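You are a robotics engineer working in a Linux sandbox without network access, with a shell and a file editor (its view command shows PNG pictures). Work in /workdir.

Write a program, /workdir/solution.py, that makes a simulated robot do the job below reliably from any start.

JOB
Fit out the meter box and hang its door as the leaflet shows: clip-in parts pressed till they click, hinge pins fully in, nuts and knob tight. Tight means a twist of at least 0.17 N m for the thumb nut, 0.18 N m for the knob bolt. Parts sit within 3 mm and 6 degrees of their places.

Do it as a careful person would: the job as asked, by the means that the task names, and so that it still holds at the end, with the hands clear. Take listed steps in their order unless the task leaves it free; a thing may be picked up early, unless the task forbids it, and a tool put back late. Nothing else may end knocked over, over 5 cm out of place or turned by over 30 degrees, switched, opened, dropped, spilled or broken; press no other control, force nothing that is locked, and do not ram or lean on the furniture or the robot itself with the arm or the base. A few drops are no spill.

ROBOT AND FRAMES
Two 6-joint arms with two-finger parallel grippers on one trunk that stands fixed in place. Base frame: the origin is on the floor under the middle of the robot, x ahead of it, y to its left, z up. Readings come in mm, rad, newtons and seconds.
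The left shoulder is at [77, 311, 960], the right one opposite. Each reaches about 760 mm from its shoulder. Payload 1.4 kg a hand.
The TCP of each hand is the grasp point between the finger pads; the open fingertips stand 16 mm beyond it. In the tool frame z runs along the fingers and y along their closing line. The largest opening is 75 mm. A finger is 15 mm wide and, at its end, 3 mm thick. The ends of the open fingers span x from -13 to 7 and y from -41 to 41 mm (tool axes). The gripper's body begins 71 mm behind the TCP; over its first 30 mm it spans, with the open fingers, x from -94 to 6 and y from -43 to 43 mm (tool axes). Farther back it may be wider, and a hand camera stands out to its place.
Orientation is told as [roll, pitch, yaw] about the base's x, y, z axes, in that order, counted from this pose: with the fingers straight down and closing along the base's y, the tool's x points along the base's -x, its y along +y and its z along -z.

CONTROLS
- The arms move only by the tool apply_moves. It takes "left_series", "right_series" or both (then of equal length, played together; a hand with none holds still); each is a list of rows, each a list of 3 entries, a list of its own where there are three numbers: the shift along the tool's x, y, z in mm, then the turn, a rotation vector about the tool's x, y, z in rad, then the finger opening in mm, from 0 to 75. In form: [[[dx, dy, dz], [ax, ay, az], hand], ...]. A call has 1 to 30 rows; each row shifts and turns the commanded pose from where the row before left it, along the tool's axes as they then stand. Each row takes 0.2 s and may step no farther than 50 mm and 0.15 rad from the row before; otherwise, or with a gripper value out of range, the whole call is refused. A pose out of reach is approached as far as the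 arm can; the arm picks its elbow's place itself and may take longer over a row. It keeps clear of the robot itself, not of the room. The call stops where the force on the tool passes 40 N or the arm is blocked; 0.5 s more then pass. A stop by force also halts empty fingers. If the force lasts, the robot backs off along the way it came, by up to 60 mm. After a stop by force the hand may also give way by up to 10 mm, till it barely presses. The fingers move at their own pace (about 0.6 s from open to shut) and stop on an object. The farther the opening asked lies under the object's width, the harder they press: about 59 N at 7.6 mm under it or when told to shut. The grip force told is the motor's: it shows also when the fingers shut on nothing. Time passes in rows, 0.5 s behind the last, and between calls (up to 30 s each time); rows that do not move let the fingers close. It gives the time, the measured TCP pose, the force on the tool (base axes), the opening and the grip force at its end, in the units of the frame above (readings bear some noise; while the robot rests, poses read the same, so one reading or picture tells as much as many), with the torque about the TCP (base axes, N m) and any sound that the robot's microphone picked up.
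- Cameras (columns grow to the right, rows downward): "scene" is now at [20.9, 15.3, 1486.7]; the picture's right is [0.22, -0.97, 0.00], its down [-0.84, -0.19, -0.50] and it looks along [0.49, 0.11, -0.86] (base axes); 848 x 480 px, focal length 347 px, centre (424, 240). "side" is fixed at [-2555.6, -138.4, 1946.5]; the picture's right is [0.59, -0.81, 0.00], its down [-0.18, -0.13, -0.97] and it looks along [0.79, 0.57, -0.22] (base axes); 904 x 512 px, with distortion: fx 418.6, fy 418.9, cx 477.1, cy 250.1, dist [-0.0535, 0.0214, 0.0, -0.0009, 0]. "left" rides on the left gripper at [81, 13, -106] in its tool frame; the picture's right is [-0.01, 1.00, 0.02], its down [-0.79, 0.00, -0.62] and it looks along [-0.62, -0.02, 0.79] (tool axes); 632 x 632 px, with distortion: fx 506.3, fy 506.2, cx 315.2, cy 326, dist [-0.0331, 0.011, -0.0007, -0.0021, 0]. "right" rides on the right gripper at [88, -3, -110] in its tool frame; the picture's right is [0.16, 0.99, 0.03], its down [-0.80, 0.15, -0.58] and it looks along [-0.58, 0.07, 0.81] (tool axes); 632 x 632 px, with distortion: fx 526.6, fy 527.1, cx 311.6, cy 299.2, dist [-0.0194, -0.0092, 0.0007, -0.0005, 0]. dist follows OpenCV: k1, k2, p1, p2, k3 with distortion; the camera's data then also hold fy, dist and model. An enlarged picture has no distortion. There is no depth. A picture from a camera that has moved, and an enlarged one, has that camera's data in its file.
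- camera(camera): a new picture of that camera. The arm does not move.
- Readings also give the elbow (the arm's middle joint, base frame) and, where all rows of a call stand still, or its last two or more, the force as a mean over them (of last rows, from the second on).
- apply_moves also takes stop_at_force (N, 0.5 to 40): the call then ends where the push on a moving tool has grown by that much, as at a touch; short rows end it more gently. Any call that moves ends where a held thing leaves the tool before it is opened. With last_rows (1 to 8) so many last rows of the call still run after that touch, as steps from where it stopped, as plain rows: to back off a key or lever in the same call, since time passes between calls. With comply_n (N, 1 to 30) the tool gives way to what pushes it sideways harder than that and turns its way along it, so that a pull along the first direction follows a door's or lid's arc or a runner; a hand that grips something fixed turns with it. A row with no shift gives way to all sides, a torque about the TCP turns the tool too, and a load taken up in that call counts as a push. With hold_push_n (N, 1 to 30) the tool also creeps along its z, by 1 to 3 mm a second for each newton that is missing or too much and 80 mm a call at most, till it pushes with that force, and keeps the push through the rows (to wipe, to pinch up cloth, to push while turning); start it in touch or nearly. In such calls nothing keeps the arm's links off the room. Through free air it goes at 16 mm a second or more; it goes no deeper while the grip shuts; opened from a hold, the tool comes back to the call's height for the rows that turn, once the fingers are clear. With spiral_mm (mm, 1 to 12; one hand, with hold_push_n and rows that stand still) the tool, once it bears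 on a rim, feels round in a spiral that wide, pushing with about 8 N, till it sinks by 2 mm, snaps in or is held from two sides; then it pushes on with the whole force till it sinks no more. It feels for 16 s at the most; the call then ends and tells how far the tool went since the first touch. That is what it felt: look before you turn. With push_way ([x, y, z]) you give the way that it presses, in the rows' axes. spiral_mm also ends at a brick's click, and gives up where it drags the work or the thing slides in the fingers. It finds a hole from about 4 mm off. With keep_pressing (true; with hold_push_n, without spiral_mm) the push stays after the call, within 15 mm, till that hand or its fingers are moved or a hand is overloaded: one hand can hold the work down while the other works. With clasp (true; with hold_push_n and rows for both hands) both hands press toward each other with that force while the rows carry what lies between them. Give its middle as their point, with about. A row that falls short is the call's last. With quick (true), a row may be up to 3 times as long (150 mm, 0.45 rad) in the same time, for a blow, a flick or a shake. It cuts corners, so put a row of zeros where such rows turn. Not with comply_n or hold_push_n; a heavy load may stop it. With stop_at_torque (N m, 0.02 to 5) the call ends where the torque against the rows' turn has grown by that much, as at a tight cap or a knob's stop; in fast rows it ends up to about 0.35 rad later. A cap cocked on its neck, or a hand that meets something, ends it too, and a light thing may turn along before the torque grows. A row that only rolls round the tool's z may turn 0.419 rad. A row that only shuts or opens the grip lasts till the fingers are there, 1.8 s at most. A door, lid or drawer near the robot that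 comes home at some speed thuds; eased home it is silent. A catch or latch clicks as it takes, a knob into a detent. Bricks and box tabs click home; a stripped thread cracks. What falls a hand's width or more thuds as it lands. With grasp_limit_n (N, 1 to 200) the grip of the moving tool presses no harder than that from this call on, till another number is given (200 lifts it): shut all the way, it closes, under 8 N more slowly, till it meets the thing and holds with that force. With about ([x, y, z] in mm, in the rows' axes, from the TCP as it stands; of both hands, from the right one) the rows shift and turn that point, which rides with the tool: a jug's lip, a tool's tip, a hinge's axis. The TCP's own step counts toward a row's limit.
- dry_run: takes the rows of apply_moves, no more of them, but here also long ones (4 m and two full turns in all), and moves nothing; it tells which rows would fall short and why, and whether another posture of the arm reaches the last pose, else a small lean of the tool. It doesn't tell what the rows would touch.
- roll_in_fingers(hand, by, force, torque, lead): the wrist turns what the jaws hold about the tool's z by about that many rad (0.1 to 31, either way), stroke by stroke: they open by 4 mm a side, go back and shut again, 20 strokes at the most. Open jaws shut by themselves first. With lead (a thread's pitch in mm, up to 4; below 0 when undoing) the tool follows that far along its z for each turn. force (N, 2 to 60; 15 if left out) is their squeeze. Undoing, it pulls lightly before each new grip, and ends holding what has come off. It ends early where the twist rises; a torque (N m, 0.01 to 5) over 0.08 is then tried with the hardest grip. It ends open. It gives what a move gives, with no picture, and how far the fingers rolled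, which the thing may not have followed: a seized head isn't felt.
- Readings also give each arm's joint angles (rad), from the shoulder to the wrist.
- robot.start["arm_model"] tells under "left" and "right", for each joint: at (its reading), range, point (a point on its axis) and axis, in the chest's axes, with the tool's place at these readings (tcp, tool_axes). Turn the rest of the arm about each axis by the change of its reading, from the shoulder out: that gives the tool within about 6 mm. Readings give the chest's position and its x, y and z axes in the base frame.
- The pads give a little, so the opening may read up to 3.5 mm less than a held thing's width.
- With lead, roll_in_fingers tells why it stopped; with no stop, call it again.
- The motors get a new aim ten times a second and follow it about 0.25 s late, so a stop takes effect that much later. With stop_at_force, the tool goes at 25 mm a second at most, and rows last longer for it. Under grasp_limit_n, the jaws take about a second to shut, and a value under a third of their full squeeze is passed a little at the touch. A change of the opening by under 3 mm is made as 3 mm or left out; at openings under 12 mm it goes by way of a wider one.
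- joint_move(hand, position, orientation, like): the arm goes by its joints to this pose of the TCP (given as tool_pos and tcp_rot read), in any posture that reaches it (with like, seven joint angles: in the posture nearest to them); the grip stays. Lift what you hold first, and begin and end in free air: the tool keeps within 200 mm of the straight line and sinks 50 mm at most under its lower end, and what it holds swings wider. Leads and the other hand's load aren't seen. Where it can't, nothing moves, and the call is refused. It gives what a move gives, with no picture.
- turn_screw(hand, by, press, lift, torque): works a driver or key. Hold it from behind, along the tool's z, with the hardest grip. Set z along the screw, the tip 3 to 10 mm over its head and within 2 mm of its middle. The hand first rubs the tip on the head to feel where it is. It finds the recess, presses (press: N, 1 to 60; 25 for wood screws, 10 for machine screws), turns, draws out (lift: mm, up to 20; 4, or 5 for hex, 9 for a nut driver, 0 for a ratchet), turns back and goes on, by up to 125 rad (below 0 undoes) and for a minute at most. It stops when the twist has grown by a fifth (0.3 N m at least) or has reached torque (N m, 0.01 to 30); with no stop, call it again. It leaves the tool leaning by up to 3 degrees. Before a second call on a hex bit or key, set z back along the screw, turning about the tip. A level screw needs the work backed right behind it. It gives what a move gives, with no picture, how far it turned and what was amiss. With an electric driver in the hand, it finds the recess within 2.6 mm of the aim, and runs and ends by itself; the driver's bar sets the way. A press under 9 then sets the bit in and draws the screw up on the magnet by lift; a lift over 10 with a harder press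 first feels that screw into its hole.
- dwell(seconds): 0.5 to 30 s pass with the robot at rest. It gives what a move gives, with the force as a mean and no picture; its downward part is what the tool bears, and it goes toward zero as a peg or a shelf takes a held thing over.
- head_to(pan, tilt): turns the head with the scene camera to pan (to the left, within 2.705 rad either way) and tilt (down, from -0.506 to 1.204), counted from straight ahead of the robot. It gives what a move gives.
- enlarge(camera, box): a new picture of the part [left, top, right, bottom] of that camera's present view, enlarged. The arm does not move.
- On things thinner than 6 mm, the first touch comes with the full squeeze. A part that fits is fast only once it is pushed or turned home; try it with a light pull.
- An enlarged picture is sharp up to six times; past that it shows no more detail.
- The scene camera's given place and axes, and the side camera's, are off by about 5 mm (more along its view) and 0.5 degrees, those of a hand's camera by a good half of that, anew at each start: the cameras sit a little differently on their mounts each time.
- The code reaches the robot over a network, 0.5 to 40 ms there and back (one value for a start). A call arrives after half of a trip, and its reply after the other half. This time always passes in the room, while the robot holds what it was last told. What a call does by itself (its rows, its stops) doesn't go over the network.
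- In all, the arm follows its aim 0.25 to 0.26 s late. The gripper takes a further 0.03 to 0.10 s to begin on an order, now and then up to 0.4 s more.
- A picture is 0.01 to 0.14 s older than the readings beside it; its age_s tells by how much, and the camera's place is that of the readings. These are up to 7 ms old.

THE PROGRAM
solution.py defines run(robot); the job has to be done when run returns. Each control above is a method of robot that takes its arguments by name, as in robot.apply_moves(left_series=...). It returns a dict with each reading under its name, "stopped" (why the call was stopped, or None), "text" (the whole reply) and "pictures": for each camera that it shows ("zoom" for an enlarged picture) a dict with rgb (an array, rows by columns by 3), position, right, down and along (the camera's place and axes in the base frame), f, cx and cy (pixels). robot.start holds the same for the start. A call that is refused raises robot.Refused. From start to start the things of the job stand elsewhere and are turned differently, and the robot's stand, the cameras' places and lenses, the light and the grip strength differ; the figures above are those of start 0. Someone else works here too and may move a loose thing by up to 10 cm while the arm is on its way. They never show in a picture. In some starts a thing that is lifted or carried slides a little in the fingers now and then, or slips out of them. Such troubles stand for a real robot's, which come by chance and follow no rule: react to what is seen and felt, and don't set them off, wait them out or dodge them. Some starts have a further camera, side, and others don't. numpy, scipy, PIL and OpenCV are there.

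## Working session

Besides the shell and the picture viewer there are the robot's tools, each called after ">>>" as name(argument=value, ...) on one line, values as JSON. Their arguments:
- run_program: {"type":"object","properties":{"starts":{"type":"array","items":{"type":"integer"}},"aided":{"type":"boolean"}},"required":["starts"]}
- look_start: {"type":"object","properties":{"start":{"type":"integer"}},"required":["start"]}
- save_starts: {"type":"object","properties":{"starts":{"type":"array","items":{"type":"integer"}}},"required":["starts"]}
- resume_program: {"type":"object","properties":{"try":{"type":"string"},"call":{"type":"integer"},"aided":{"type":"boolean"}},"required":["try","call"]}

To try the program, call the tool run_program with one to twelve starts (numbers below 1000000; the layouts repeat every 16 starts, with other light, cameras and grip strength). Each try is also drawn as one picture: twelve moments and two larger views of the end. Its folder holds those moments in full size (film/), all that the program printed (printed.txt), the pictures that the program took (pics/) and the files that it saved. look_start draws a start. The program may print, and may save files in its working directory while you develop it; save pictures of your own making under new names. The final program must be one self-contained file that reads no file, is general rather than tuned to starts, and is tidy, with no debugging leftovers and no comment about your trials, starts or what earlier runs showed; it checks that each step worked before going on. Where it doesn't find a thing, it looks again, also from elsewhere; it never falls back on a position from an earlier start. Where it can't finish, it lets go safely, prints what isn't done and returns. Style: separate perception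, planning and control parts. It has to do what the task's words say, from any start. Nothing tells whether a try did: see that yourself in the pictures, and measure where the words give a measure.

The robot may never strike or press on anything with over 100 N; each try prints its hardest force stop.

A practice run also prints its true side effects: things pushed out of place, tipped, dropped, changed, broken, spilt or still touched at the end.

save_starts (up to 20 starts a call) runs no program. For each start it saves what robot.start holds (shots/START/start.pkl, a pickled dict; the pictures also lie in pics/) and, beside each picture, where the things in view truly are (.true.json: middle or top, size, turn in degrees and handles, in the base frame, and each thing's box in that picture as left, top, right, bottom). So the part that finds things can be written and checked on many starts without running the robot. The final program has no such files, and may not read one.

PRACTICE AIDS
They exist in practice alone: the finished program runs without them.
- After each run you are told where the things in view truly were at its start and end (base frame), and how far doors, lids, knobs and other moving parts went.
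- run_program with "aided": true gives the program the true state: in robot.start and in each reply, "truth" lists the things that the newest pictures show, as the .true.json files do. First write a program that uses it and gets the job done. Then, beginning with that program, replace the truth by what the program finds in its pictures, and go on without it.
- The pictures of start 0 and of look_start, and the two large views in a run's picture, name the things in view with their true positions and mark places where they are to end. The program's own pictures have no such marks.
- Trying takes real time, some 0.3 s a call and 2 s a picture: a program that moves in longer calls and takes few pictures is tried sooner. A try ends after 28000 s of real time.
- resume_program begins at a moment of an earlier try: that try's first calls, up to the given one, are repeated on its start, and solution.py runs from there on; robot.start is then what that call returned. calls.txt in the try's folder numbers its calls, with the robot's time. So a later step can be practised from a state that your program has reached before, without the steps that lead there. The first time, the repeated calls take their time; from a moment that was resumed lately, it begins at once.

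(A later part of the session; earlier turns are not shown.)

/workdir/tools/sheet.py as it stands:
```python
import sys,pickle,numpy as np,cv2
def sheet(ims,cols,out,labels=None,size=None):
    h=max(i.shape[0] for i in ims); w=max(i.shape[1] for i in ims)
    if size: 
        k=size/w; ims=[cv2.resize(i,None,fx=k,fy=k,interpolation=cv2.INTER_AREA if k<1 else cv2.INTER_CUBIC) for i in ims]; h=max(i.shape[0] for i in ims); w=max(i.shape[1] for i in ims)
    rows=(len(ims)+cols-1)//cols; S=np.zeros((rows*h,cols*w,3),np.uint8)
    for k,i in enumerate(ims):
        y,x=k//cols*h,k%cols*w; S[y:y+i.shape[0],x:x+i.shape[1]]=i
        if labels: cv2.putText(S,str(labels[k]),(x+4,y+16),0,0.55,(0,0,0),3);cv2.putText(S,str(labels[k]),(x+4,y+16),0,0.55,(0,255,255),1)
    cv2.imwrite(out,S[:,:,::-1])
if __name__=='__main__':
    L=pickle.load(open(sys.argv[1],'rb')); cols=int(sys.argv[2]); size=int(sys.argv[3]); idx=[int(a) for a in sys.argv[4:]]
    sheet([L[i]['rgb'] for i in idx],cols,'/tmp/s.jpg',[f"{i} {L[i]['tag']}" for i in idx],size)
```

```bash
cd /workdir && cat src/g_planning.py src/h_control.py
```

```text
# ======================================================================================
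# Planning: grasps, places to set a part down between grasps, and ways through the air.
# ======================================================================================

FINGERTIP = FINGER_SECTIONS[0][0]
HOVER = 28.0
PARKED = {"left": pose((190, 470, 1000), rot(Z * 30 * DEG) @ TOOL_DOWN),
          "right": pose((190, -400, 1000), rot(Z * -15 * DEG) @ TOOL_DOWN)}
Grasp = collections.namedtuple("Grasp", "hand tool width")
Transfer = collections.namedtuple("Transfer", "grasp place final")


@functools.lru_cache(maxsize=None)
def grasp_table(kind, scale):
    """All sound grasps on a kind: the tool's poses in the part's frame, the widths and how poorly each holds."""
    body, rows = Body(kind.shape, np.eye(4), scale), []
    grid = np.array(list(itertools.product(np.linspace(-0.45, 0.45, 10), repeat=2)))
    for hold in kind.holds:
        along, height, width = cross(hold.across, Z), hold.z[1] - hold.z[0], hold.width * scale
        middle = np.array([*hold.at, np.mean(hold.z)]) * scale
        face = middle + grid @ np.array([along * min(hold.length, 30), Z * height]) * scale
        balls = gripper_balls(round(width + 2), (90, 0, -118))
        for angle, side, depth in itertools.product(np.arange(-172.5, 181, 7.5) * DEG, (1, -1), (0, 2, 4, 6.5, 10)):
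            rotation = frame(side * hold.across, math.sin(angle) * along - math.cos(angle) * Z)
            tool = pose(middle - rotation @ (0, 0, FINGERTIP - depth), rotation)
            x, _, z = apply(inverse(tool), face).T
            on_pad = (z < FINGERTIP) & (z > -5) & (x < FINGER_FRONT) & (x > -6 - 0.5 * (FINGERTIP - z))
            area = on_pad.mean() * min(hold.length, 30) * height
            if area > 25 and (body.distance(apply(tool, balls[:, :3])) - balls[:, 3]).min() > 0:
                rows.append((tool, width, 2.5 * ramp(area, min(0.95 * hold.length * height, 150), 25)))
    tools, widths, flaws = map(np.array, zip(*rows))
    turns = kind.alike[:len(kind.alike) // 2] if kind.round else kind.alike[:1]
    return (turns[:, None] @ tools).reshape(-1, 4, 4), np.tile(widths, len(turns)), np.tile(flaws, len(turns))


def lifted(tools, height):
    tools = np.array(tools)
    tools[..., 2, 3] += height
    return tools


def room_behind(home, points):
    """How far points keep from the leaflet that stands behind the box, and from the wall at the bench's end."""
    x, y, z = np.moveaxis(home.local(points), -1, 0)
    return np.minimum(np.maximum(BOARD_Y[1] + 12 + 0.2 * z - y, np.abs(x) - 300), 640 - x)


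class Space:
    """The room that the hands have: over the relief, short of the leaflet behind the box and of the bench's ends."""

    MARGINS = (0, 1, 2, 3, 4, 6, 8, 11, 15, 19, 24, 30, 38, 48)

    def __init__(self, relief, home, cameras):
        self.relief, self.home, self.cameras = relief, home, cameras

    def balls(self, hand, opening, load=None):
        balls = gripper_balls(round(opening), self.cameras[hand]).copy()
        balls[:, 3] += 0.015 * np.linalg.norm(balls[:, ::2] - (0, FINGERTIP), axis=1)
        if load is None:
            return balls
        points = load.world(load.shape.points[thin_out(len(load.shape.points), 200)])
        return np.vstack([balls, np.column_stack([points, np.zeros(len(points))])])

    def clearance(self, tools, balls, steps=(-2, 0, 1, 2, 3, 5)):
        """For each tool pose, how far the balls keep from the relief (up to the last step), and from the bounds."""
        points = (balls[:, :3] @ np.swapaxes(tools[:, :3, :3], 1, 2) + tools[:, None, :3, 3]).astype(np.float32)
        cells, free = self.relief.cells(points), np.full(points.shape[:2], -999.0, np.float32)
        over = points[..., 2] - balls[:, 3].astype(np.float32) - np.float32(self.relief.bench)
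        for step in steps:
            margins = np.abs(np.subtract.outer(balls[:, 3] + step, self.MARGINS)).argmin(1)
            for number in np.unique(margins):
                some = np.flatnonzero(margins == number)
                heights = self.relief.grown(self.MARGINS[number]).ravel()[cells[:, some]]
                free[:, some] = np.maximum(free[:, some], np.minimum(over[:, some] - heights / np.float32(10), step))
        return np.column_stack([free.min(1), (room_behind(self.home, points) - balls[:, 3]).min(1)])

    def route(self, hand, start, goal, opening, load=None):
        """Joint waypoints from one posture to another, by the lowest way that keeps clear."""
        balls, steps = self.balls(hand, opening, load), (0, 3, 6, 12)
        ends = np.array([forward(hand, start), forward(hand, goal)])
        at_ends = self.clearance(ends, balls, steps)
        best, least = None, math.inf
        for corners in self._detours(hand, start, goal, ends):
            tools = np.array([forward(hand, a + (b - a) * share) for a, b in zip(corners, corners[1:])
                              for share in np.linspace(0, 1, 2 + int(sweep(b - a) / 14))])
            away = np.linalg.norm(tools[:, None, :3, 3] - ends[:, :3, 3], axis=2)
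            needed = np.minimum((at_ends - 2.5 + 0.15 * np.maximum(away - 60, 0)[..., None]).min(1), 11)
            lack = float((needed - self.clearance(tools, balls, steps)).max())
            if lack < least:
                best, least = corners, lack
            if lack <= 0:
                break
        return best if least < 8 else None

    def _detours(self, hand, start, goal, ends):
        yield [start, goal]
        for rise, back in sorted(itertools.product((0, 20, 45, 75, 110, 150), (0, 50, 110)), key=sum):
            height = ends[:, 2, 3].max() + rise
            ups = [reachable_near(hand, lifted(end, (height - end[2, 3]) * share)) for end in ends for share in (0.5, 1)]
            backs = [reachable_near(hand, shifted(forward(hand, up), -back * X)) for up in ups[1::2] if back]
            yield [start, ups[0], ups[1], *backs, ups[3], ups[2], goal]


def sweep(turns):
    """About how far (mm) the gripper's outermost points go with these turns of the joints."""
    return norm(turns * [500, 450, 300, 220, 180, 200])


def reachable_near(hand, tool):
    """Joints for a tool pose, leaning the tool outward about its TCP if it is out of reach."""
    side = cross(unit((tool[:3, 3] - ARM_BASE[hand]) * [1, 1, 0]), Z)
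    leans = np.arange(0, 0.7, 0.02)
    joints, margins = solve_joints(hand, [turned(tool, lean * side, tool[:3, 3]) for lean in leans])
    return np.clip(joints[np.argmax(np.minimum(margins, 0.1) - 0.05 * leans)], JOINT_LOW + 0.05, JOINT_HIGH - 0.05)


class Planner:
    """Finds the cheapest chain of picks and puts that takes a part from where it lies to one of some places."""

    PICK_COST = 4.0

    def __init__(self, kind, scale, space, offsets):
        self.tools, self.widths, self.flaws = grasp_table(kind, scale)
        self.space, self.offsets = space, offsets

    def _reach_costs(self, place):
        """For each hand and grasp at one place, the cost of the posture."""
        tools = place @ self.tools
        costs = np.full((2, len(tools)), np.inf)
        some = np.flatnonzero(tools[:, 2, 2] < -0.1)
        lean = np.arccos(-tools[some, 2, 2].clip(-1, 1)) ** 2
        for number, hand in enumerate(HANDS):
            if norm(place[:2, 3] - ARM_BASE[hand][:2]) < 820:
                margin = np.minimum(*(solve_joints(hand, lifted(tools[some], rise), self.offsets[hand])[1] + 0.001 * rise
                                      for rise in (0, HOVER)))
                costs[number, some] = np.where(margin > 0.09, 2 * ramp(margin, 0.25, 0.09) + lean, np.inf)
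        return costs

    def _crowding_costs(self, place, costs, spare):
        """Adds the cost of coming close to things, with the fingers opened by `spare`."""
        for (number, hand), width in itertools.product(enumerate(HANDS), np.unique(self.widths)):
            some = np.flatnonzero(np.isfinite(costs[number]) & (self.widths == width))
            balls = self.space.balls(hand, min(width + spare, 75))
            if len(some):
                costs[number, some], before = np.inf, costs[number].copy()
                some = some[self.space.clearance(place @ self.tools[some], balls[::-5], (0,)).min(1) >= 0]
                free = self.space.clearance(place @ self.tools[some], balls).min(1)
                costs[number, some] = before[some] + np.where(free > 0, 4 * ramp(free, 5, 0) ** 2, np.inf)
        return costs

    def first_transfer(self, start, goals, stops, goal_flaws=0.0, start_flaws=0.0):
        """The first pick and put of the best chain, or None. `stops` are places where the part may be set down."""
        places = [start, *goals, *stops]
        costs = np.array([self._reach_costs(place) for place in places]) + self.flaws / 2
        tilts = np.abs((np.array(places)[:, None, 2, :3] * self.tools[:, :3, 1]).sum(-1))
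        costs[0] += np.where(tilts[0] < 0.65, 6 * tilts[0] ** 2, np.inf) + start_flaws
        costs[1:1 + len(goals)] += goal_flaws
        costs[1 + len(goals):] += np.where(tilts[1 + len(goals):, None] < 0.1, 0, np.inf)
        costs, checked = costs.reshape(len(places), -1), set()
        while True:
            chain = self._cheapest_chain(costs, len(goals))
            if not chain:
                return None
            fresh = {0, *(place for _, place in chain)} - checked
            if not fresh:
                number, index = divmod(chain[0][0], len(self.tools))
                grasp = Grasp(HANDS[number], self.tools[index], self.widths[index])
                return Transfer(grasp, places[chain[0][1]], len(chain) == 1)
            for place in fresh:
                self._crowding_costs(places[place], costs[place].reshape(2, -1), 5 if 0 < place <= len(goals) else 7)
            checked |= fresh

    def _cheapest_chain(self, costs, goal_count):
        """Pairs of grasp and place that lead from place 0 to a goal."""
        to_go = np.full(len(costs), np.inf)
        to_go[1:1 + goal_count] = 0
        stages = []
        for _ in range(4):
            onward = costs + to_go[:, None]
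            totals = costs + onward.min(0) + self.PICK_COST
            to_go = totals.min(1)
            stages.append((to_go[0], totals.argmin(1), onward))
            to_go[0] = np.inf
            if min(stage[0] for stage in stages) < to_go.min() + self.PICK_COST:
                break
        length = int(np.argmin([stage[0] for stage in stages]))
        chain, place = [], 0
        for _, grasps, onward in stages[length::-1] if np.isfinite(stages[length][0]) else []:
            chain.append((grasps[place], int(onward[:, grasps[place]].argmin())))
            place = chain[-1][1]
        return chain


def resting_places(kind, box, relief, near):
    """Ways to set a part down on free spots of the board: before each arm, between them and near a point."""
    top = box.world((0, 0, BOARD_TOP))[2]
    flat = np.abs(relief.bench + relief.grown(0) / 10 - top) < 1
    room = cv2.distanceTransform(flat.astype(np.uint8), cv2.DIST_L2, 3)[::4, ::4]
    spots = np.moveaxis(np.indices(room.shape), 0, -1) * 4 + relief.CORNER
    radius = kind.shape.radius * box.scale
    places = []
    for wish in ((450, 250), (430, 0), (450, -250), near[:2]):
        cost = np.linalg.norm(spots - wish, axis=2) - 6 * np.minimum(room, radius + 30) + 1e4 * (room < radius + 4)
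        best = np.unravel_index(cost.argmin(), cost.shape)
        for rest, yaw in itertools.product(kind.stands if cost[best] < 5e3 else [], np.arange(0, 360, 30)):
            body = Body(kind.shape, pose(rotation=rot(Z * yaw * DEG) @ rest), box.scale)
            places.append(shifted(body.pose, np.append(spots[best] - body.middle[:2], top - body.corners[:, 2].min())))
            if kind.round and rest[2, 2] > 0.9:
                break
    return places


def wide_resting_places(kind, box, home, relief):
    """Ways to lay the fuse board or the door down so that it lies firm: on the board, or across the box's rim."""
    corners = kind.shape.pieces[0].corners[:4] * box.scale
    outline = np.vstack([np.linspace(a, b, int(norm(b - a) / 3)) for a, b in zip(corners, np.roll(corners, -1, 0))])
    inside = np.vstack([outline[::4] * share for share in np.linspace(0.1, 1, 10)])
    spots = np.array(list(itertools.product(range(350, 651, 30), range(-450, 541, 30), [0])))
    places = []
    for yaw, level in itertools.product(np.arange(0, 180, 15) * DEG + yaw_of(box.pose), (BOARD_TOP, RIM)):
        turn, height = rot(Z * yaw), box.world((0, 0, level))[2]
        tops = relief.height(spots[:, None] + inside @ turn.T, 8).max(1)
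        for spot in spots[np.abs(tops - height) < 1]:
            rim = spot + outline @ turn.T
            feet = rim[relief.height(rim, 1) > height - 1, :2].astype(np.float32)
            if len(feet) > 2 and cv2.pointPolygonTest(cv2.convexHull(feet), spot[:2].tolist(), True) > 22:
                if room_behind(home, rim + height * Z).min() > 5:
                    places += [pose(spot + height * Z, turn @ rot(Z * half)) for half in (0, math.pi)]
    return places


def wall_pose(hand, box, x, distance, offset):
    """A pose in which the shut fingers hook behind the box's front wall, or (to go back) point at its face."""
    if distance < 0:
        spot, finger, leans = box.world((x, -100.4, RIM)), (FINGER_FRONT, 0, -9), np.arange(0.1, 0.9, 0.03)
        outward = unit((spot - ARM_BASE[hand]) * [1, 1, 0])
    else:
        spot, finger, leans = box.world((x, -102, 30)), (-6, 0, FINGERTIP), np.arange(0.9, 1.1, 0.03)
        outward = unit(unit((spot - ARM_BASE[hand]) * [1, 1, 0]) + 2 * box.pose[:3, 1])
    turns = [frame(-box.pose[:3, 0], math.sin(lean) * outward - math.cos(lean) * Z) for lean in leans]
    tools = [pose(spot - turn @ finger, turn) for turn in turns]
    margins = np.min([solve_joints(hand, [shifted(tool, shift) for tool in tools], offset)[1]
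                      for shift in (0 * Z, 20 * Z, distance * box.pose[:3, 1])], 0)
    return tools[np.argmax(np.minimum(margins, 0.14) - 0.01 * leans)]


def viewing_postures(hand, mount, box, count):
    """Postures, as unlike as can be, from which a hand's camera sees the box from a safe height."""
    random, tools = np.random.default_rng(0), []
    for _ in range(2500):
        rotation = rot(Z * random.uniform(-1.9, 1.9)) @ rot(np.append(random.uniform(-0.6, 0.6, 2), 0)) @ TOOL_DOWN
        sight = rotation @ apply(mount, (0, -30, random.uniform(270, 400)))
        tools.append(pose(box.world((*random.uniform(-40, 40, 2), 20)) - sight, rotation))
    joints, margins = solve_joints(hand, tools)
    joints = joints[(margins > 0.22) & (np.array(tools)[:, 2, 3] > box.world((0, 0, RIM))[2] + 85)]
    chosen = [joints[np.argmin(np.linalg.norm(joints - np.median(joints, 0), axis=1))]]
    while len(chosen) < count:
        chosen.append(joints[np.argmax(np.linalg.norm((joints[:, None] - chosen) * [2, 2, 1, 1, 1, 0.5], axis=2).min(1))])
    return chosen


# ======================================================================================
# Control, part 1: moving the soft arms.  Each joint acts as a spring with friction, so the
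# commanded pose is set ahead of the wanted one by what friction, load and push will take.
# ======================================================================================

STIFFNESS = np.array([80e3, 80e3, 80e3, 10e3, 10e3, 10e3])
Waypoint = collections.namedtuple("Waypoint", "joints torques")


def friction(joints):
    return np.array([0.24, 0.5 + 0.6 * abs(math.sin(joints[1])), 0.5, 0.38, 0.38, 0.38]) * DEG


def eased(count):
    """Shares of a way, one for each row, that start and end gently."""
    t = np.arange(1, count + 1) / count
    return t - 0.85 * np.sin(2 * math.pi * t) / (2 * math.pi)


class Arm:
    def __init__(self, robot, hand, calibration):
        self.robot, self.hand, self.calibration = robot, hand, calibration
        self.command, self.in_step, self.sounds = None, False, ""
        self.note(robot.start)
        self.opening = min(self.width, 75.0)
        self.target, self.torques = self.joints, np.zeros(6)
        self.part, self.load, self.weight = None, None, 0.0

    def note(self, reply):
        """Takes this arm's readings from a reply; after a stop the commanded pose is no longer known exactly."""
        read = pose_from_reading(reply[self.hand + "_tool_pos"], reply[self.hand + "_tcp_rot"])
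        if self.command is None or reply["stopped"]:
            self.command, self.in_step = read, False
        self.note_pose(read)
        self.width = reply[self.hand + "_gripper_width"]
        self.sounds += reply["text"]

    def note_pose(self, read):
        reading, aim = solve_joints(self.hand, [read, self.command])[0]
        self.posture = Posture(reading, np.clip((aim - reading) / friction(reading), -1, 1))

    @property
    def joints(self):
        return self.posture.reading + self.calibration.error(self.hand, self.posture)

    @property
    def tool(self):
        return forward(self.hand, self.joints)

    @property
    def held(self):
        return self.load.at(self.tool @ self.load.pose)

    def take(self, part, place):
        """Notes that a part now rides in the fingers, at a pose in the tool's frame."""
        self.part, self.load, self.weight, part.body = part, part.body.at(place), part.kind.weight * part.body.scale ** 3, None

    def drop(self):
        part, self.part, self.load, self.weight = self.part, None, None, 0.0
        self.target, self.torques = self.joints, np.zeros(6)
        return part

    def solve(self, tool):
        return solve_joints(self.hand, tool, self.calibration[self.hand, "offset"])

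    def get_in_step(self, command=None):
        """Makes the commanded pose a known one again. The hand has to be in free air."""
        self.command = self.command if command is None else command
        reply = self.robot.joint_move(hand=self.hand, position=self.command[:3, 3].tolist(),
                                      orientation=angles_of(self.command))
        self.in_step = True
        self.note(reply)
        self.target = self.joints

    def burden(self, joints):
        """The torques that it takes to bear the load."""
        if not self.part:
            return 0.0
        lever = forward(self.hand, joints)[:3, :3] @ self.load.middle
        return self.weight * np.concatenate([Z, cross(lever, Z)]) @ jacobian(self.hand, joints)

    def rows(self, waypoints):
        """The rows of apply_moves that lead through the waypoints."""
        rows, reached, heading = [], self.joints, self.posture.strain
        error, last = reached - self.posture.reading, solve_joints(self.hand, self.command)[0]
        for joints, torques in waypoints:
            moving = np.abs(joints - reached) > 0.05 * DEG
            heading, reached = np.where(moving, np.sign(joints - reached), heading), np.where(moving, joints, reached)
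            lead = heading * friction(joints) + (torques + self.burden(joints)) / STIFFNESS
            error = self.calibration.error(self.hand, Posture(joints - error, np.clip(lead / friction(joints), -1, 1)))
            aim = np.clip(joints - error + lead, JOINT_LOW + 0.02, JOINT_HIGH - 0.02)
            aim[2] = max(aim[2], FOREARM_BEND + 0.12)
            distance, angle = gap(self.command, forward(self.hand, aim))
            count = 1 + int(max(distance / 46, angle / 0.138))
            for step in range(1, count + 1):
                command = forward(self.hand, last + (aim - last) * step / count)
                change = inverse(self.command) @ command
                rows.append([change[:3, 3].tolist(), rotvec(change).tolist(), self.opening])
                self.command = command
            last, self.target, self.torques = aim, joints, torques
        return rows

    def waypoint(self, tool, force=(0, 0, 0), at=None, moment=(0, 0, 0)):
        """The tool at a pose, exerting a force (at a point; else at the TCP) and a moment."""
        joints, margin = self.solve(tool)
        if margin < 0:
            raise Trouble("a pose is out of reach")
        lever = np.zeros(3) if at is None else at - tool[:3, 3]
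        return Waypoint(joints, np.concatenate([force, moment + cross(lever, force)]) @ jacobian(self.hand, joints))

    def line(self, goal, *push, speed=40.0, start=None):
        """Waypoints straight to a tool pose, building up a push on the way (see `waypoint`)."""
        start, end = start or Waypoint(self.target, self.torques), self.waypoint(goal, *push)
        first = forward(self.hand, start.joints)
        distance, angle = gap(first, goal)
        strain = np.abs((end.torques - start.torques) / STIFFNESS).max()
        shares = eased(min(2 + int(max(distance, 150 * angle, 200 * strain) / (0.2 * speed)), 26))
        joints = self.solve([blend(first, goal, share) for share in shares])[0]
        return [Waypoint(q, start.torques + share * (end.torques - start.torques)) for q, share in zip(joints, shares)]

    def glide(self, goal, *push, **options):
        path = self.line(goal, *push, **options)
        drive({self: path + path[-1:]})

    def home_in(self, goal, tolerance, back=Z):
        """Goes to a pose. Each landing scatters, so one that is off is made anew from a little way back."""
        self.glide(goal, speed=25)
        for attempt in range(5):
            if gap(self.tool, goal)[0] > tolerance * (1 + 0.15 * attempt):
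                path = self.line(shifted(goal, 9 * back))
                path += self.line(goal, speed=15, start=path[-1])
                drive({self: path + path[-1:]})

    def fly(self, corners):
        """Goes through joint postures at a steady pace."""
        lengths = np.cumsum([0] + [sweep(b - a) + 1e-6 for a, b in zip(corners, corners[1:])])
        marks = np.union1d(lengths[1:], lengths[-1] * eased(3 + int(lengths[-1] / (25 if self.weight > 1 else 36))))
        path = np.column_stack([np.interp(marks, lengths, column) for column in np.transpose(corners)])
        drive({self: [Waypoint(joints, np.zeros(6)) for joints in path]})

    def set_fingers(self, opening, **options):
        self.opening = float(np.clip(opening, 0, 75))
        play({self: [[[0, 0, 0], [0, 0, 0], self.opening]] * 2}, **options)


def drive(paths, **options):
    """Takes one arm, or both together, through waypoints."""
    play({arm: arm.rows(path) for arm, path in paths.items()}, **options)


def play(series, **options):
    count = max(len(rows) for rows in series.values())
    series = {arm: rows + [[[0, 0, 0], [0, 0, 0], arm.opening]] * (count - len(rows)) for arm, rows in series.items()}
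    for first in range(0, count, 30):
        robot = next(iter(series)).robot
        reply = robot.apply_moves(**{arm.hand + "_series": rows[first:first + 30] for arm, rows in series.items()}, **options)
        for arm in series:
            arm.note(reply)
            if reply["stopped"]:
                arm.target, arm.torques = arm.joints, np.zeros(6)
        if reply["stopped"]:
            raise Trouble(f"the move was stopped: {reply['stopped']}")
```

```bash
cd /workdir && cat src/i_handling.py exp/dev2.py exp/e7.py exp/e8.py tools/d_plan.py tools/dbg.py mk.sh; ls runs
```

```text
# ======================================================================================
# Control, part 2: picking parts up, carrying them and setting them down.
# ======================================================================================

class Handler:
    """Moves parts about with one hand at a time, while the other one is parked."""

    def __init__(self, robot):
        self.robot, self.world = robot, World(robot)
        self.calibration = self.world.calibration
        self.arms = {hand: Arm(robot, hand, self.calibration) for hand in HANDS}

    def get_bearings(self):
        """Finds the box, learns from views of it how each arm's readings err, and finds the parts."""
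        world = self.world
        for hand, arm in self.arms.items():
            arm.get_in_step(PARKED[hand])
        world.find_box()
        for hand, arm in self.arms.items():
            arm.opening, seen = 30.0, 0
            for joints in viewing_postures(hand, self.calibration.mount(hand), world.box, 14):
                if seen < 7:
                    arm.fly([arm.joints, joints])
                    view = world.hand_view(arm)
                    if seen < 3:
                        world.sight_fingers(arm, view)
                    seen += world.sight(arm, view, world.box.middle, 0.38)
            arm.fly([arm.joints, arm.solve(PARKED[hand])[0]])
            if seen < 4:
                raise Trouble(f"the {hand} camera does not show the box")
        world.take_stock()

    def space(self, *without):
        cameras = {hand: tuple(np.rint(self.calibration.mounts[hand][:3, 3])) for hand in HANDS}
        return Space(self.world.relief(self.world.bodies(*without)), self.world.home, cameras)

    def travel(self, arm, tool):
        """Goes through the air to a pose, clear of what stands on the bench."""
        if not arm.in_step:
            arm.get_in_step()
        goal = reachable_near(arm.hand, tool)
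        corners = self.space().route(arm.hand, arm.target, goal, max(arm.opening, arm.width), arm.load)
        if not corners:
            raise Trouble("there is no free way")
        arm.fly(corners)

    def park(self, *arms):
        for arm in arms or self.arms.values():
            if gap(arm.tool, PARKED[arm.hand])[0] > 60:
                self.travel(arm, PARKED[arm.hand])

    def other(self, arm):
        return self.arms[HANDS[arm.hand == "left"]]

    def roomy_opening(self, arm, tool, width, space):
        """A wide opening for a grasp that still leaves the fingers room."""
        def merit(opening):
            return min(space.clearance(tool[None], space.balls(arm.hand, opening)).min(), 4.0) + 0.3 * opening

        return max((min(width + spare, 75) for spare in (5, 7, 9, 12, 16)), key=merit)

    def pick(self, part, grasp):
        """Looks at a part from close by, takes it and lifts it. Gives the arm."""
        world, arm = self.world, self.arms[grasp.hand]
        self.park(self.other(arm))
        tool, space = part.body.pose @ grasp.tool, self.space()
        arm.opening = self.roomy_opening(arm, tool, grasp.width, self.space(part))
        up = unit(Z - tool[2, 1] * tool[:3, 1])
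        rise = max(part.body.corners[:, 2].max() + 12 - apply(tool, (0, 0, FINGERTIP))[2], 22)
        self.travel(arm, shifted(tool, rise * up))
        view = world.hand_view(arm)
        world.sight(arm, view, part.body.middle)
        if not world.sight_part(view, part):
            part.body = None
            raise Trouble(f"the {part.kind.name} is no longer where it was")
        tool = part.body.pose @ grasp.tool
        if gap(arm.tool, shifted(tool, rise * up))[0] > 2.5:
            arm.glide(shifted(tool, (rise - 4) * up))
        arm.home_in(tool, 1.6, up)
        arm.set_fingers(0)
        if not -4.5 < arm.width - grasp.width < 1.5:
            part.body = None
            raise Trouble(f"the fingers missed the {part.kind.name}")
        arm.take(part, centred(inverse(arm.tool) @ part.body.pose, inverse(grasp.tool)))
        arm.glide(lifted(arm.tool, HOVER))
        if not world.sight_load(arm, world.hand_view(arm)):
            raise Trouble(f"the {part.kind.name} sits badly in the fingers")
        return arm

    def hover(self, arm, place, height):
        """Carries the load to over a place, and looks how hand and load stand."""
        self.travel(arm, lifted(place @ inverse(arm.load.pose), height))
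        self.check(arm, place)

    def check(self, arm, place):
        view = self.world.hand_view(arm)
        self.world.sight(arm, view, place[:3, 3])
        if not any(self.world.sight_load(arm, view, doubt) for doubt in (1.0, 4.0)):
            raise Trouble(f"the {arm.part.kind.name} has slipped in the fingers")

    def release(self, arm):
        """Lets go of the load and draws back."""
        tool, held = arm.tool, arm.held
        arm.set_fingers(self.roomy_opening(arm, tool, arm.width + 2, self.space()))
        arm.drop().body = held
        arm.glide(lifted(tool, max(held.corners[:, 2].max() + 10 - apply(tool, (0, 0, FINGERTIP))[2], 20)))

    def put(self, arm, place):
        self.hover(arm, place, HOVER)
        tool = place @ inverse(arm.load.pose)
        arm.glide(tool)
        arm.glide(tool, -(arm.weight + 0.8) * Z)
        self.release(arm)

    def bring(self, part, goals):
        """Takes a part in a grasp that suits one of some places, setting it down on the way if need be.

        Gives the arm and that place.
        """
        kind, world = part.kind, self.world
        offsets = {hand: self.calibration[hand, "offset"] for hand in HANDS}
        for _ in range(5):
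            space = self.space(part)
            stops = (wide_resting_places(kind, world.box, world.home, space.relief) if kind.large
                     else resting_places(kind, world.box, space.relief, part.body.middle))
            transfer = Planner(kind, world.box.scale, space, offsets).first_transfer(part.body.pose, goals, stops)
            if not transfer:
                break
            arm = self.pick(part, transfer.grasp)
            if transfer.final:
                return arm, transfer.place
            self.put(arm, transfer.place)
        raise Trouble(f"no grasp takes the {kind.name} to its place")

    def strays(self):
        """The small parts that are not wholly on the board."""
        top = self.world.box.world((0, 0, BOARD_TOP))[2]
        return [part for part in self.world.parts
                if part.body and not part.kind.large and part.body.corners[:, 2].min() < top - 4]

    def put_on_board(self, part):
        places = resting_places(part.kind, self.world.box, self.space(part).relief, part.body.middle)
        self.put(*self.bring(part, [place for place in places if place[2, 2] > 0.9]))

    def slide_jig(self, distance):
        """Slides the box on its board back (or, below zero, to the front), with both hands on its front wall."""
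        box, way, touches = self.world.box, math.copysign(1, distance) * self.world.box.pose[:3, 1], {}
        for side, arm in zip((-1, 1), self.arms.values()):
            arm.opening = 0.0
            touches[arm] = wall_pose(arm.hand, box, side * 85, distance, self.calibration[arm.hand, "offset"])
            self.travel(arm, shifted(touches[arm], 35 * Z - 8 * way))
            self.world.sight(arm, self.world.hand_view(arm), touches[arm][:3, 3])
            arm.glide(shifted(touches[arm], -7 * way))
        gone, force = 0.0, 3.0
        try:
            while gone < abs(distance) - 5 and force < 24:
                ahead = min(gone + 8, abs(distance))
                drive({arm: arm.line(shifted(touch, ahead * way), force * way, speed=15) for arm, touch in touches.items()})
                step = np.mean([(arm.tool - touch)[:3, 3] @ way for arm, touch in touches.items()]) - 0.2 * force - gone
                gone, force = max(gone + step, 0), force + np.clip(0.2 * (ahead - gone - step), -1.5, 1.5)
        finally:
            drive({arm: arm.line(shifted(touch, (gone - 8) * way)) for arm, touch in touches.items()})
            self.world.move_jig(pose(gone * way))
            for arm in touches:
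                arm.fly([arm.target, reachable_near(arm.hand, lifted(arm.tool, 40))])
            self.park()
            self.world.track_jig(10.0)


def centred(found, planned):
    """Where a part comes to sit in the tool's frame, once the closing fingers have squared and centred it."""
    middle = apply(found @ inverse(planned), (0, 0, 10))
    square = turned(found, rotvec(swing(found[:3, :3] @ planned[1, :3], Y)), middle)
    return shifted(square, -middle[1] * Y)


import pickle, time, os, traceback
np.set_printoptions(precision=2,suppress=True,linewidth=200)
LOG=[]
class Spy:
    """wraps the robot: counts calls, keeps last truth and reply"""
    def __init__(s,r): s.r=r; s.start=r.start; s.Refused=r.Refused; s.n=0; s.truth={}; s.last=r.start; s.t0=time.time()
    def __getattr__(s,name):
        f=getattr(s.r,name)
        def g(**kw):
            o=f(**kw); s.n+=1
            if o.get('truth'): s.truth=o['truth']
            if 'left_tool_pos' in o: s.last=o
            return o
        return g
SPY=[None]
def say(*a): print(f'[{SPY[0].n} {SPY[0].last["clock"]:.0f}s]',*a,flush=True)
def drawn(v,bs,name,others=(),zoom=1):
    im=cv2.resize(v.rgb,None,fx=zoom,fy=zoom,interpolation=cv2.INTER_CUBIC)
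    if bs:
        e=EdgeSet(v,bs,others,np.zeros(3),3000)
        for u in (e.pixels+.5)*zoom-.5: cv2.circle(im,tuple((u*16).astype(int)),6,(255,0,255),-1,cv2.LINE_AA,4)
    os.makedirs('dbg',exist_ok=True); cv2.imwrite(f'dbg/{SPY[0].n:04d}_{name.replace(" ","_")}.jpg',im[:,:,::-1],[1,88])
_align=align
LAST=[None]
def align(*a,**k):
    LAST[0]=_align(*a,**k); return LAST[0]
def fs(): f=LAST[0]; return f'{f.score:.2f} n{f.samples} {f.twist[:3].round(1)} {(f.twist[3:]/DEG).round(1)}'
def hook(cls,name,after):
    f=getattr(cls,name)
    def g(s,*a,**k):
        r=f(s,*a,**k); after(s,r,*a,**k); return r
    setattr(cls,name,g)
hook(World,'sight',lambda s,r,arm,view,*a,**k: s.home and say('   sight',fs()))
hook(World,'sight_part',lambda s,r,view,part,*a,**k:(say('   part',part.kind.name,fs()),drawn(view,[part.body],'part_'+part.kind.name)))
def _load(s,r,arm,view,*a,**k):
    say('   load',fs(),'w',arm.width); v=copy.copy(view); v.blockers=v.blockers[:1]; drawn(v,[arm.held]+s.jig[:1]+[p.body for p in s.parts if p.fitted],'load_'+arm.part.kind.name)
hook(World,'sight_load',_load)
class Pk(pickle.Pickler):
    def persistent_id(s,o):
        if isinstance(o,Spy): return 'SPY'
        if isinstance(o,(Kind,Shape,type)):
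            for k,v in globals().items():
                if v is o: return k
                if isinstance(v,Kind) and v.shape is o: return k+'.shape'
class Un(pickle.Unpickler):
    def persistent_load(s,k): return SPY[0] if k=='SPY' else eval(k)
def checkpoint(h,tag=''):
    with open(f'state{SPY[0].n}.pkl','wb') as f: Pk(f).dump(h.__dict__)
    say('CHECKPOINT',tag)
def restore(cls,run,n):
    h=cls.__new__(cls); h.__dict__.update(Un(open(f'/workdir/runs/{run}/state{n}.pkl','rb')).load()); SPY[0].n=n; return h
def off(arm,place,world):
    d=arm.held.pose@inverse(place); R=world.box.pose[:3,:3]; t=pose_twist(d,place[:3,3]); return f'{(t[:3]@R).round(1)} {(t[3:]@R/DEG).round(1)}'
def note(): return ' | '.join(l for l in SPY[0].last['text'].split('\n') if not l.startswith(('clock','left_','right_','chest','head')))
hook(World,'track_jig',lambda s,r,*a,**k:(say('   jig',fs(),s.calibration['box']),drawn(r,s._firm_and_loose()[0],'jig')))
hook(Arm,'home_in',lambda s,r,goal,*a,**k:say('   home',(s.tool-goal)[:3,3].round(1)))
def note(): return ' | '.join(l for l in SPY[0].last['text'].split('\n') if not l.startswith(('clock','left','right','chest','head')))
def weigh(arm):
    T=arm.tool; q=arm.joints; L=[]
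    for k in range(6):
        d=np.array([1,-1,-1,-1,1,1])*1.2*DEG*(-1)**k; drive({arm:[Waypoint(q+d*(1-abs(1-2*s)),np.zeros(6)) for s in np.linspace(.1,1,10)]}); L.append(solve_joints(arm.hand,arm.command)[0]-arm.posture.reading)
    u=arm.burden(q)/arm.weight; m=np.mean(L,0); say('weight',(m*STIFFNESS/(u+1e-9))[1:4]/arm.load.scale**3,'fric',(np.mean(L[1::2],0)-m)/DEG,'model',friction(q)[1]/DEG)
FB=np.array([0,27.5,7.8])
def run(robot):
    robot=SPY[0]=Spy(robot); h=Handler(robot); w=h.world; h.get_bearings()
    for p in h.strays(): h.put_on_board(p)
    d0=drive
    def d1(paths,**k):
        d0(paths,**k)
        if len(paths)>1: say('pull',[(a.tool[:3,3].round(1),np.linalg.lstsq(jacobian(a.hand,a.joints).T,a.torques,rcond=None)[0][0].round(1)) for a in paths])
    globals()['drive']=d1; h.park(); h.slide_jig(-min(w.box.pose[0,3]-520,120)); globals()['drive']=d0; checkpoint(h)
    for k,(kind,at) in enumerate([(CABLE_GROMMET,(*CABLE_HOLES[0],-3.2)),(CABLE_GROMMET,(*CABLE_HOLES[1],-3.2)),(EARTH_GROMMET,(*EARTH_HOLE,-3.2)),(FUSE_BOARD,FB)]):
        p=next(p for p in w.parts if p.kind is kind and not p.fitted)
        arm,place=h.bring(p,w.box.place(pose(at))@kind.alike); h.hover(arm,place,25); h.place=place; checkpoint(h,kind.name)
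        if kind is FUSE_BOARD: return
        T=place@inverse(arm.load.pose); arm.home_in(lifted(T,9)); h.check(arm,place); T=place@inverse(arm.load.pose)
        arm.glide(lifted(T,4),speed=10); say(off(arm,place,w))
        for F in (4,8,14,20,27):
            arm.glide(lifted(T,2),-F*Z,place[:3,3]); say(F,off(arm,place,w),note())
        arm.glide(T); h.release(arm); p.body=p.body.at(place); p.fitted=True
def run(robot):
    robot=SPY[0]=Spy(robot); h=restore(Handler,'015_start0',219); w=h.world; arm=h.arms['left']; place=h.place; R=place[:3,:3]
    T=place@inverse(arm.load.pose); arm.glide(lifted(T,55)); weigh(arm); arm.weight=2.8
    s0=say; globals()['say']=lambda *a:None
    for d in ((2,0),(0,-2.5),(-2,2)):
        T=place@inverse(arm.load.pose); G=shifted(T,R@[*d,0]); arm.glide(lifted(G,26))
        if not arm.in_step: arm.get_in_step(); arm.glide(lifted(G,26))
        arm.glide(lifted(G,10),speed=15); h.check(arm,place); s0(d,off(arm,place,w))
        r=robot.apply_moves(left_series=[[[0,0,0],[0,0,0],0]]*2,hold_push_n=8,spiral_mm=5,push_way=(-arm.command[2,:3]).tolist()); arm.command=None; arm.note(r); arm.target=arm.joints; print(note()[:600])
        h.check(arm,place); s0(off(arm,place,w))
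from calib import *
import time
J=pickle.load(open('/workdir/data/jigs2.pkl','rb')); Fd=pickle.load(open('/workdir/data/found.pkl','rb'))
K={k.name:k for k,_ in LOOSE}
FB=np.array([0,27.5,7.8])
SEATS=[(CABLE_GROMMET,(*CABLE_HOLES[0],-3.2)),(CABLE_GROMMET,(*CABLE_HOLES[1],-3.2)),(EARTH_GROMMET,(*EARTH_HOLE,-3.2)),(FUSE_BOARD,FB),(NUT,(*STUDS[0],11.9)),(NUT,(*STUDS[1],11.9)),
 *[(CARRIER,FB+(*a,7)) for a in FUSE_BASES],(LINK,FB+(*LINK_FRAME,4.1)),(SWITCH,FB+(*SWITCH_FRAME,4.1)),(METER,FB+(*METER_FRAME,4.1)),(COVER,FB+(*METER_FRAME,4.1)+(0,-31.45,7.9)),(DOOR,(0,0,49)),(KNOB,(*KNOB_HOLE,48.5)),(WINDOW,(*CUT_OUT,58.5))]
cams={h:(85,0,-110) for h in HANDS}; offs={h:np.zeros(6) for h in HANDS}
BX=float(sys.argv[1])
for n in [int(a) for a in sys.argv[2:]] or range(16):
    T,s,_=J[n]; home=Body(BOX,T,s); M=pose(-T[:3,1]*np.clip(T[0,3]-BX,0,120)); T=M@T; box=Body(BOX,T,s); jig=[Body(x,T,s) for x in(BOX,BOARD,RACK_SHAPE)]
    parts=[Part(K[k],Body(K[k].shape,M@p,s)) for k,p in Fd[n]]+[Part(KNOB,Body(KNOB.shape,box.place(KNOB_IN_RACK),s))]; o=f'{n:2d} y{T[1,3]:4.0f}'; t0=time.time()
    for kind,at in SEATS:
        p=next(p for p in parts if p.kind is kind and not p.fitted); seat=box.place(pose(at)); goals=[seat@a for a in kind.alike]; o+=' '+kind.name.split()[-1][:2]+':'
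        rel=Relief(box.world((0,0,BENCH_TOP))[2],jig+[q.body for q in parts if q is not p]); P=Planner(kind,s,Space(rel,home,cams),offs)
        for i in range(5):
            t=P.first_transfer(p.body.pose,goals,wide_resting_places(kind,box,home,rel) if kind.large else resting_places(kind,box,rel,p.body.middle))
            if not t: o+='X'; break
            lean=lambda pl:math.acos(-(pl@t.grasp.tool)[2,2].clip(-1,1))/DEG
            o+=f'{t.grasp.hand[0].upper()}{lean(p.body.pose):.0f}>{lean(t.place):.0f}'; p.body=p.body.at(t.place)
            if t.final: break
        p.body=p.body.at(seat); p.fitted=True
    print(o,f'{time.time()-t0:.0f}s',flush=True)
import sys,glob,cv2,os
from sheet import sheet
# dbg.py RUN COLS SIZE [from to | pattern]
run,cols,size=sys.argv[1],int(sys.argv[2]),int(sys.argv[3]); F=sorted(glob.glob(f'/workdir/runs/{run}/dbg/*.jpg')); a=sys.argv[4:]
if a and ':' in a[0]: lo,hi=map(int,a[0].split(':')); F=[f for f in F if lo<=int(os.path.basename(f)[:4])<=hi]
elif a: F=[f for f in F if any((x.zfill(4) if x.isdigit() else x) in os.path.basename(f) for x in a)]
ims=[cv2.imread(f)[:,:,::-1] for f in F]; ims=[cv2.resize(i,None,fx=size/i.shape[1],fy=size/i.shape[1],interpolation=cv2.INTER_AREA) for i in ims]
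sheet(ims,cols,'/tmp/s.jpg',[os.path.basename(f)[:-4] for f in F]); print(len(F))
#!/bin/bash
cd /workdir; cat src/*.py ${@/#/exp/} > solution.py; python3 -c "exec(compile(open('solution.py').read(),'solution.py','exec'))"
001_start0
003_start0
004_start3
004_start5
005_start0
005_start1
005_start10
005_start11
005_start12
005_start13
005_start2
005_start4
005_start6
005_start7
005_start8
005_start9
006_start14
006_start15
008_start0
008_start5
009_start0
011_start0
011_start1
011_start2
011_start3
012_start0
012_start14
013_start0
013_start14
013_start5
014_start0
015_start0
016_start0
017_start0
018_start0
```

```bash
cd /workdir && ls data pics runs/017_start0 runs/017_start0/dbg runs/018_start0; tail -5 runs/017_start0/calls.txt | cut -c1-200; head -3 runs/017_start0/calls.txt | cut -c1-200; tail -30 runs/017_start0/printed.txt | cut -c1-220
```

```text
data:
boxes.pkl
boxfit5.pkl
cal.pkl
e3.pkl
err.pkl
found.pkl
jigs.pkl
jigs2.pkl
par_cable_grommet.pkl
par_case_door.pkl
par_earth_grommet.pkl
par_electric_meter.pkl
par_fuse_board.pkl
par_fuse_carrier.pkl
par_hinge_pin.pkl
par_main_switch.pkl
par_neutral_link.pkl
par_terminal_cover.pkl
par_thumb_nut.pkl
scene0.jpg
scene0.pkl
scene1.jpg
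scene1.pkl
scene10.jpg
scene10.pkl
scene11.jpg
scene11.pkl
scene12.jpg
scene12.pkl
scene13.jpg
scene13.pkl
scene14.jpg
scene14.pkl
scene15.jpg
scene15.pkl
scene2.jpg
scene2.pkl
scene3.jpg
scene3.pkl
scene4.jpg
scene4.pkl
scene5.jpg
scene5.pkl
scene6.jpg
scene6.pkl
scene7.jpg
scene7.pkl
scene8.jpg
scene8.pkl
scene9.jpg
scene9.pkl
views0.pkl
views5.pkl

pics:

runs/017_start0:
calls.txt
dbg
fb.pkl
film
film.png
pics
printed.txt
solution.py
state260.pkl
state275.pkl

runs/017_start0/dbg:
0221_load_fuse_board.jpg
0223_load_fuse_board.jpg
0225_load_fuse_board.jpg
0227_load_fuse_board.jpg
0229_load_fuse_board.jpg
0231_load_fuse_board.jpg
0233_load_fuse_board.jpg
0235_load_fuse_board.jpg
0237_load_fuse_board.jpg
0239_load_fuse_board.jpg
0241_load_fuse_board.jpg
0243_load_fuse_board.jpg
0245_load_fuse_board.jpg
0247_load_fuse_board.jpg
0249_load_fuse_board.jpg
0251_load_fuse_board.jpg
0253_load_fuse_board.jpg
0255_load_fuse_board.jpg
0257_load_fuse_board.jpg
0260_part_fuse_board.jpg
0262_part_thumb_nut.jpg
0272_load_thumb_nut.jpg
0275_load_thumb_nut.jpg

runs/018_start0:
calls.txt
dbg
film
film.png
pics
printed.txt
solution.py
271 453.8 s apply_moves
272 453.9 s camera
273 460.5 s apply_moves
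274 461.4 s apply_moves
275 461.4 s camera
1 1.0 s joint_move
2 2.4 s joint_move
3 3.5 s head_to
tips [[20.86 27.75 17.03]
 [20.91 16.61 10.52]]
[223 394s] (0, 0) [ 2.9 -1.3 17.7] [ 0.  -0.   0.3] -> [ 1.8 -3.4 14.4] [-1.3  0.1 -0.6] 
[227 398s] (0, 0) [ 1.  -5.3 16.3] [-0.8  0.3 -0.1] -> [ 0.2 -0.7  0.7] [ 0.   0.3 -0.2] 
[231 402s] (2, 0) [ 1.7 -1.4 17.6] [-0.1 -0.   0. ] -> [ 5.5  1.  15.3] [ 0.3  0.1 -0.2] 
[235 406s] (-2, 0) [-0.5 -3.2 15.7] [-0.8  0.3 -0.1] -> [-0.7  0.   0.5] [-0.3  0.  -0.1] 
[239 411s] (0, 2) [-0.   0.4 18.4] [-0.3 -0.2 -0. ] -> [-0.9  0.6  0.4] [-0.1  0.  -0. ] 
[243 415s] (0, -2) [ 2.4 -0.1 23.6] [ 0.8 -0.7 -0.2] -> [ 1.8 -1.5 14.6] [ 0.6 -0.6 -0.6] 
[247 419s] (3.5, 0) [ 3.4 -0.1 25.2] [ 0.4 -0.5 -0.2] -> [ 4.9 -1.5 15.2] [0.  0.1 0. ] 
[251 423s] (0, -3.5) [ 0.4 -7.2 16.7] [-0.6  0.1 -0.1] -> [ 1.6 -1.8 14.4] [ 0.4 -0.6 -0.5] 
[255 428s] (0, 0) [-1.3 -4.5 19.6] [-0.6 -0.   0. ] -> [-0.8 -0.9  0.5] [ 0.1 -0.1 -0.1] 
[257 429s] [-0.8 -0.9  0.2] [ 0.   0.1 -0. ] 
[260 432s]    sight 0.62 n205 [ 0.  -1.5  0.6] [-0.1 -0.1 -0.2]
[260 432s]    part fuse board 0.68 n500 [ 0.4 -1.4 -0.1] [ 0.  -0.1  0.1]
[260 432s] [ 0.63 27.04  7.92]
[260 432s] CHECKPOINT 
[262 437s]    sight 0.60 n69 [ 0.6 -1.  -0.4] [-0.   0.  -0.1]
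[262 437s]    part thumb nut 0.80 n102 [ 0.7  0.5 -0.1] [-0.4  0.2  3.4]
[269 451s]    home [-0.8  0.3 -2.2]
[272 454s]    load 0.68 n80 [-0.8  0.1  0.8] [-0.  -0.1  0.1] w 20.5
[275 461s]    sight 0.57 n460 [-1.4 -2.5 -0.2] [-0.4  0.1 -0.4]
[275 461s]    load 0.67 n81 [0.1 0.2 0.1] [-0.   0.   0.1] w 20.5
[275 461s] CHECKPOINT left
```

View /workdir/start0/pics/000_scene.png

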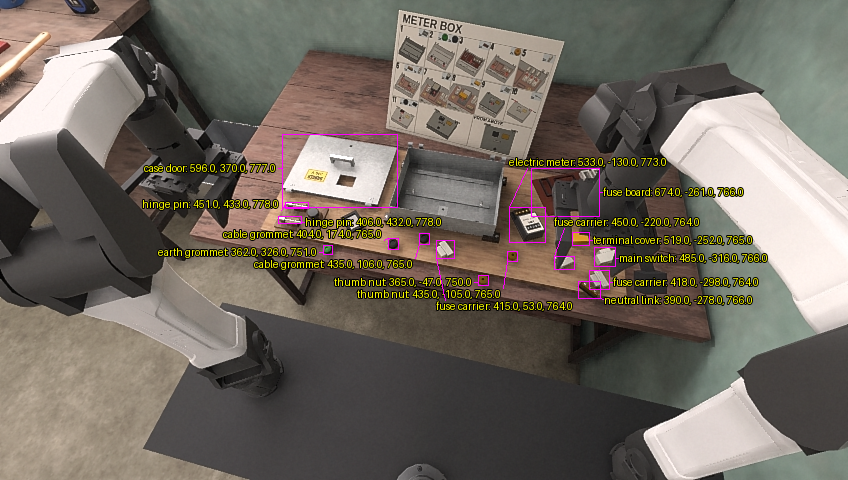

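```bash
cd /workdir/tools && python3 dbg.py 017_start0 2 632 260:275; sed -n '/^def run/,$p' ../runs/017_start0/solution.py
```

```text
4
def run(robot):
    robot=SPY[0]=Spy(robot); h=restore(Handler,'015_start0',219); w=h.world; arm=h.arms['left']; place=h.place; R=place[:3,:3]
    tips=apply(inverse(arm.load.pose),[[-6.2,0,15],[6,0,15]])/w.box.scale; print('tips',tips)
    s0=say; globals()['say']=lambda *a:None
    for d in ((0,0),(0,0),(2,0),(-2,0),(0,2),(0,-2),(3.5,0),(0,-3.5),(0,0)):
        T=place@inverse(arm.load.pose); G=shifted(T,R@[*d,0]); arm.glide(lifted(G,22)); h.check(arm,place); a=off(arm,place,w)
        arm.glide(lifted(G,1),speed=15); h.check(arm,place); s0(d,a,'->',off(arm,place,w),note())
    arm.glide(T,-5*Z); h.check(arm,place); s0(off(arm,place,w),note()); globals()['say']=s0
    p=arm.part; h.release(arm); v=w.hand_view(arm); w.sight(arm,v,place[:3,3]); w.sight_part(v,p); say(w.box.local(p.body.pose[:3,3])); p.fitted=True
    pickle.dump((v.rgb,v.f,v.centre,v.pose,p.body.pose,p.body.scale),open('fb.pkl','wb')); p.body=p.body.at(place)
    p=next(p for p in w.parts if p.kind is NUT); checkpoint(h)
    arm,place=h.bring(p,w.box.place(pose((*STUDS[0],11.9)))@NUT.alike); h.hover(arm,place,25); h.place=place; checkpoint(h,arm.hand)
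```

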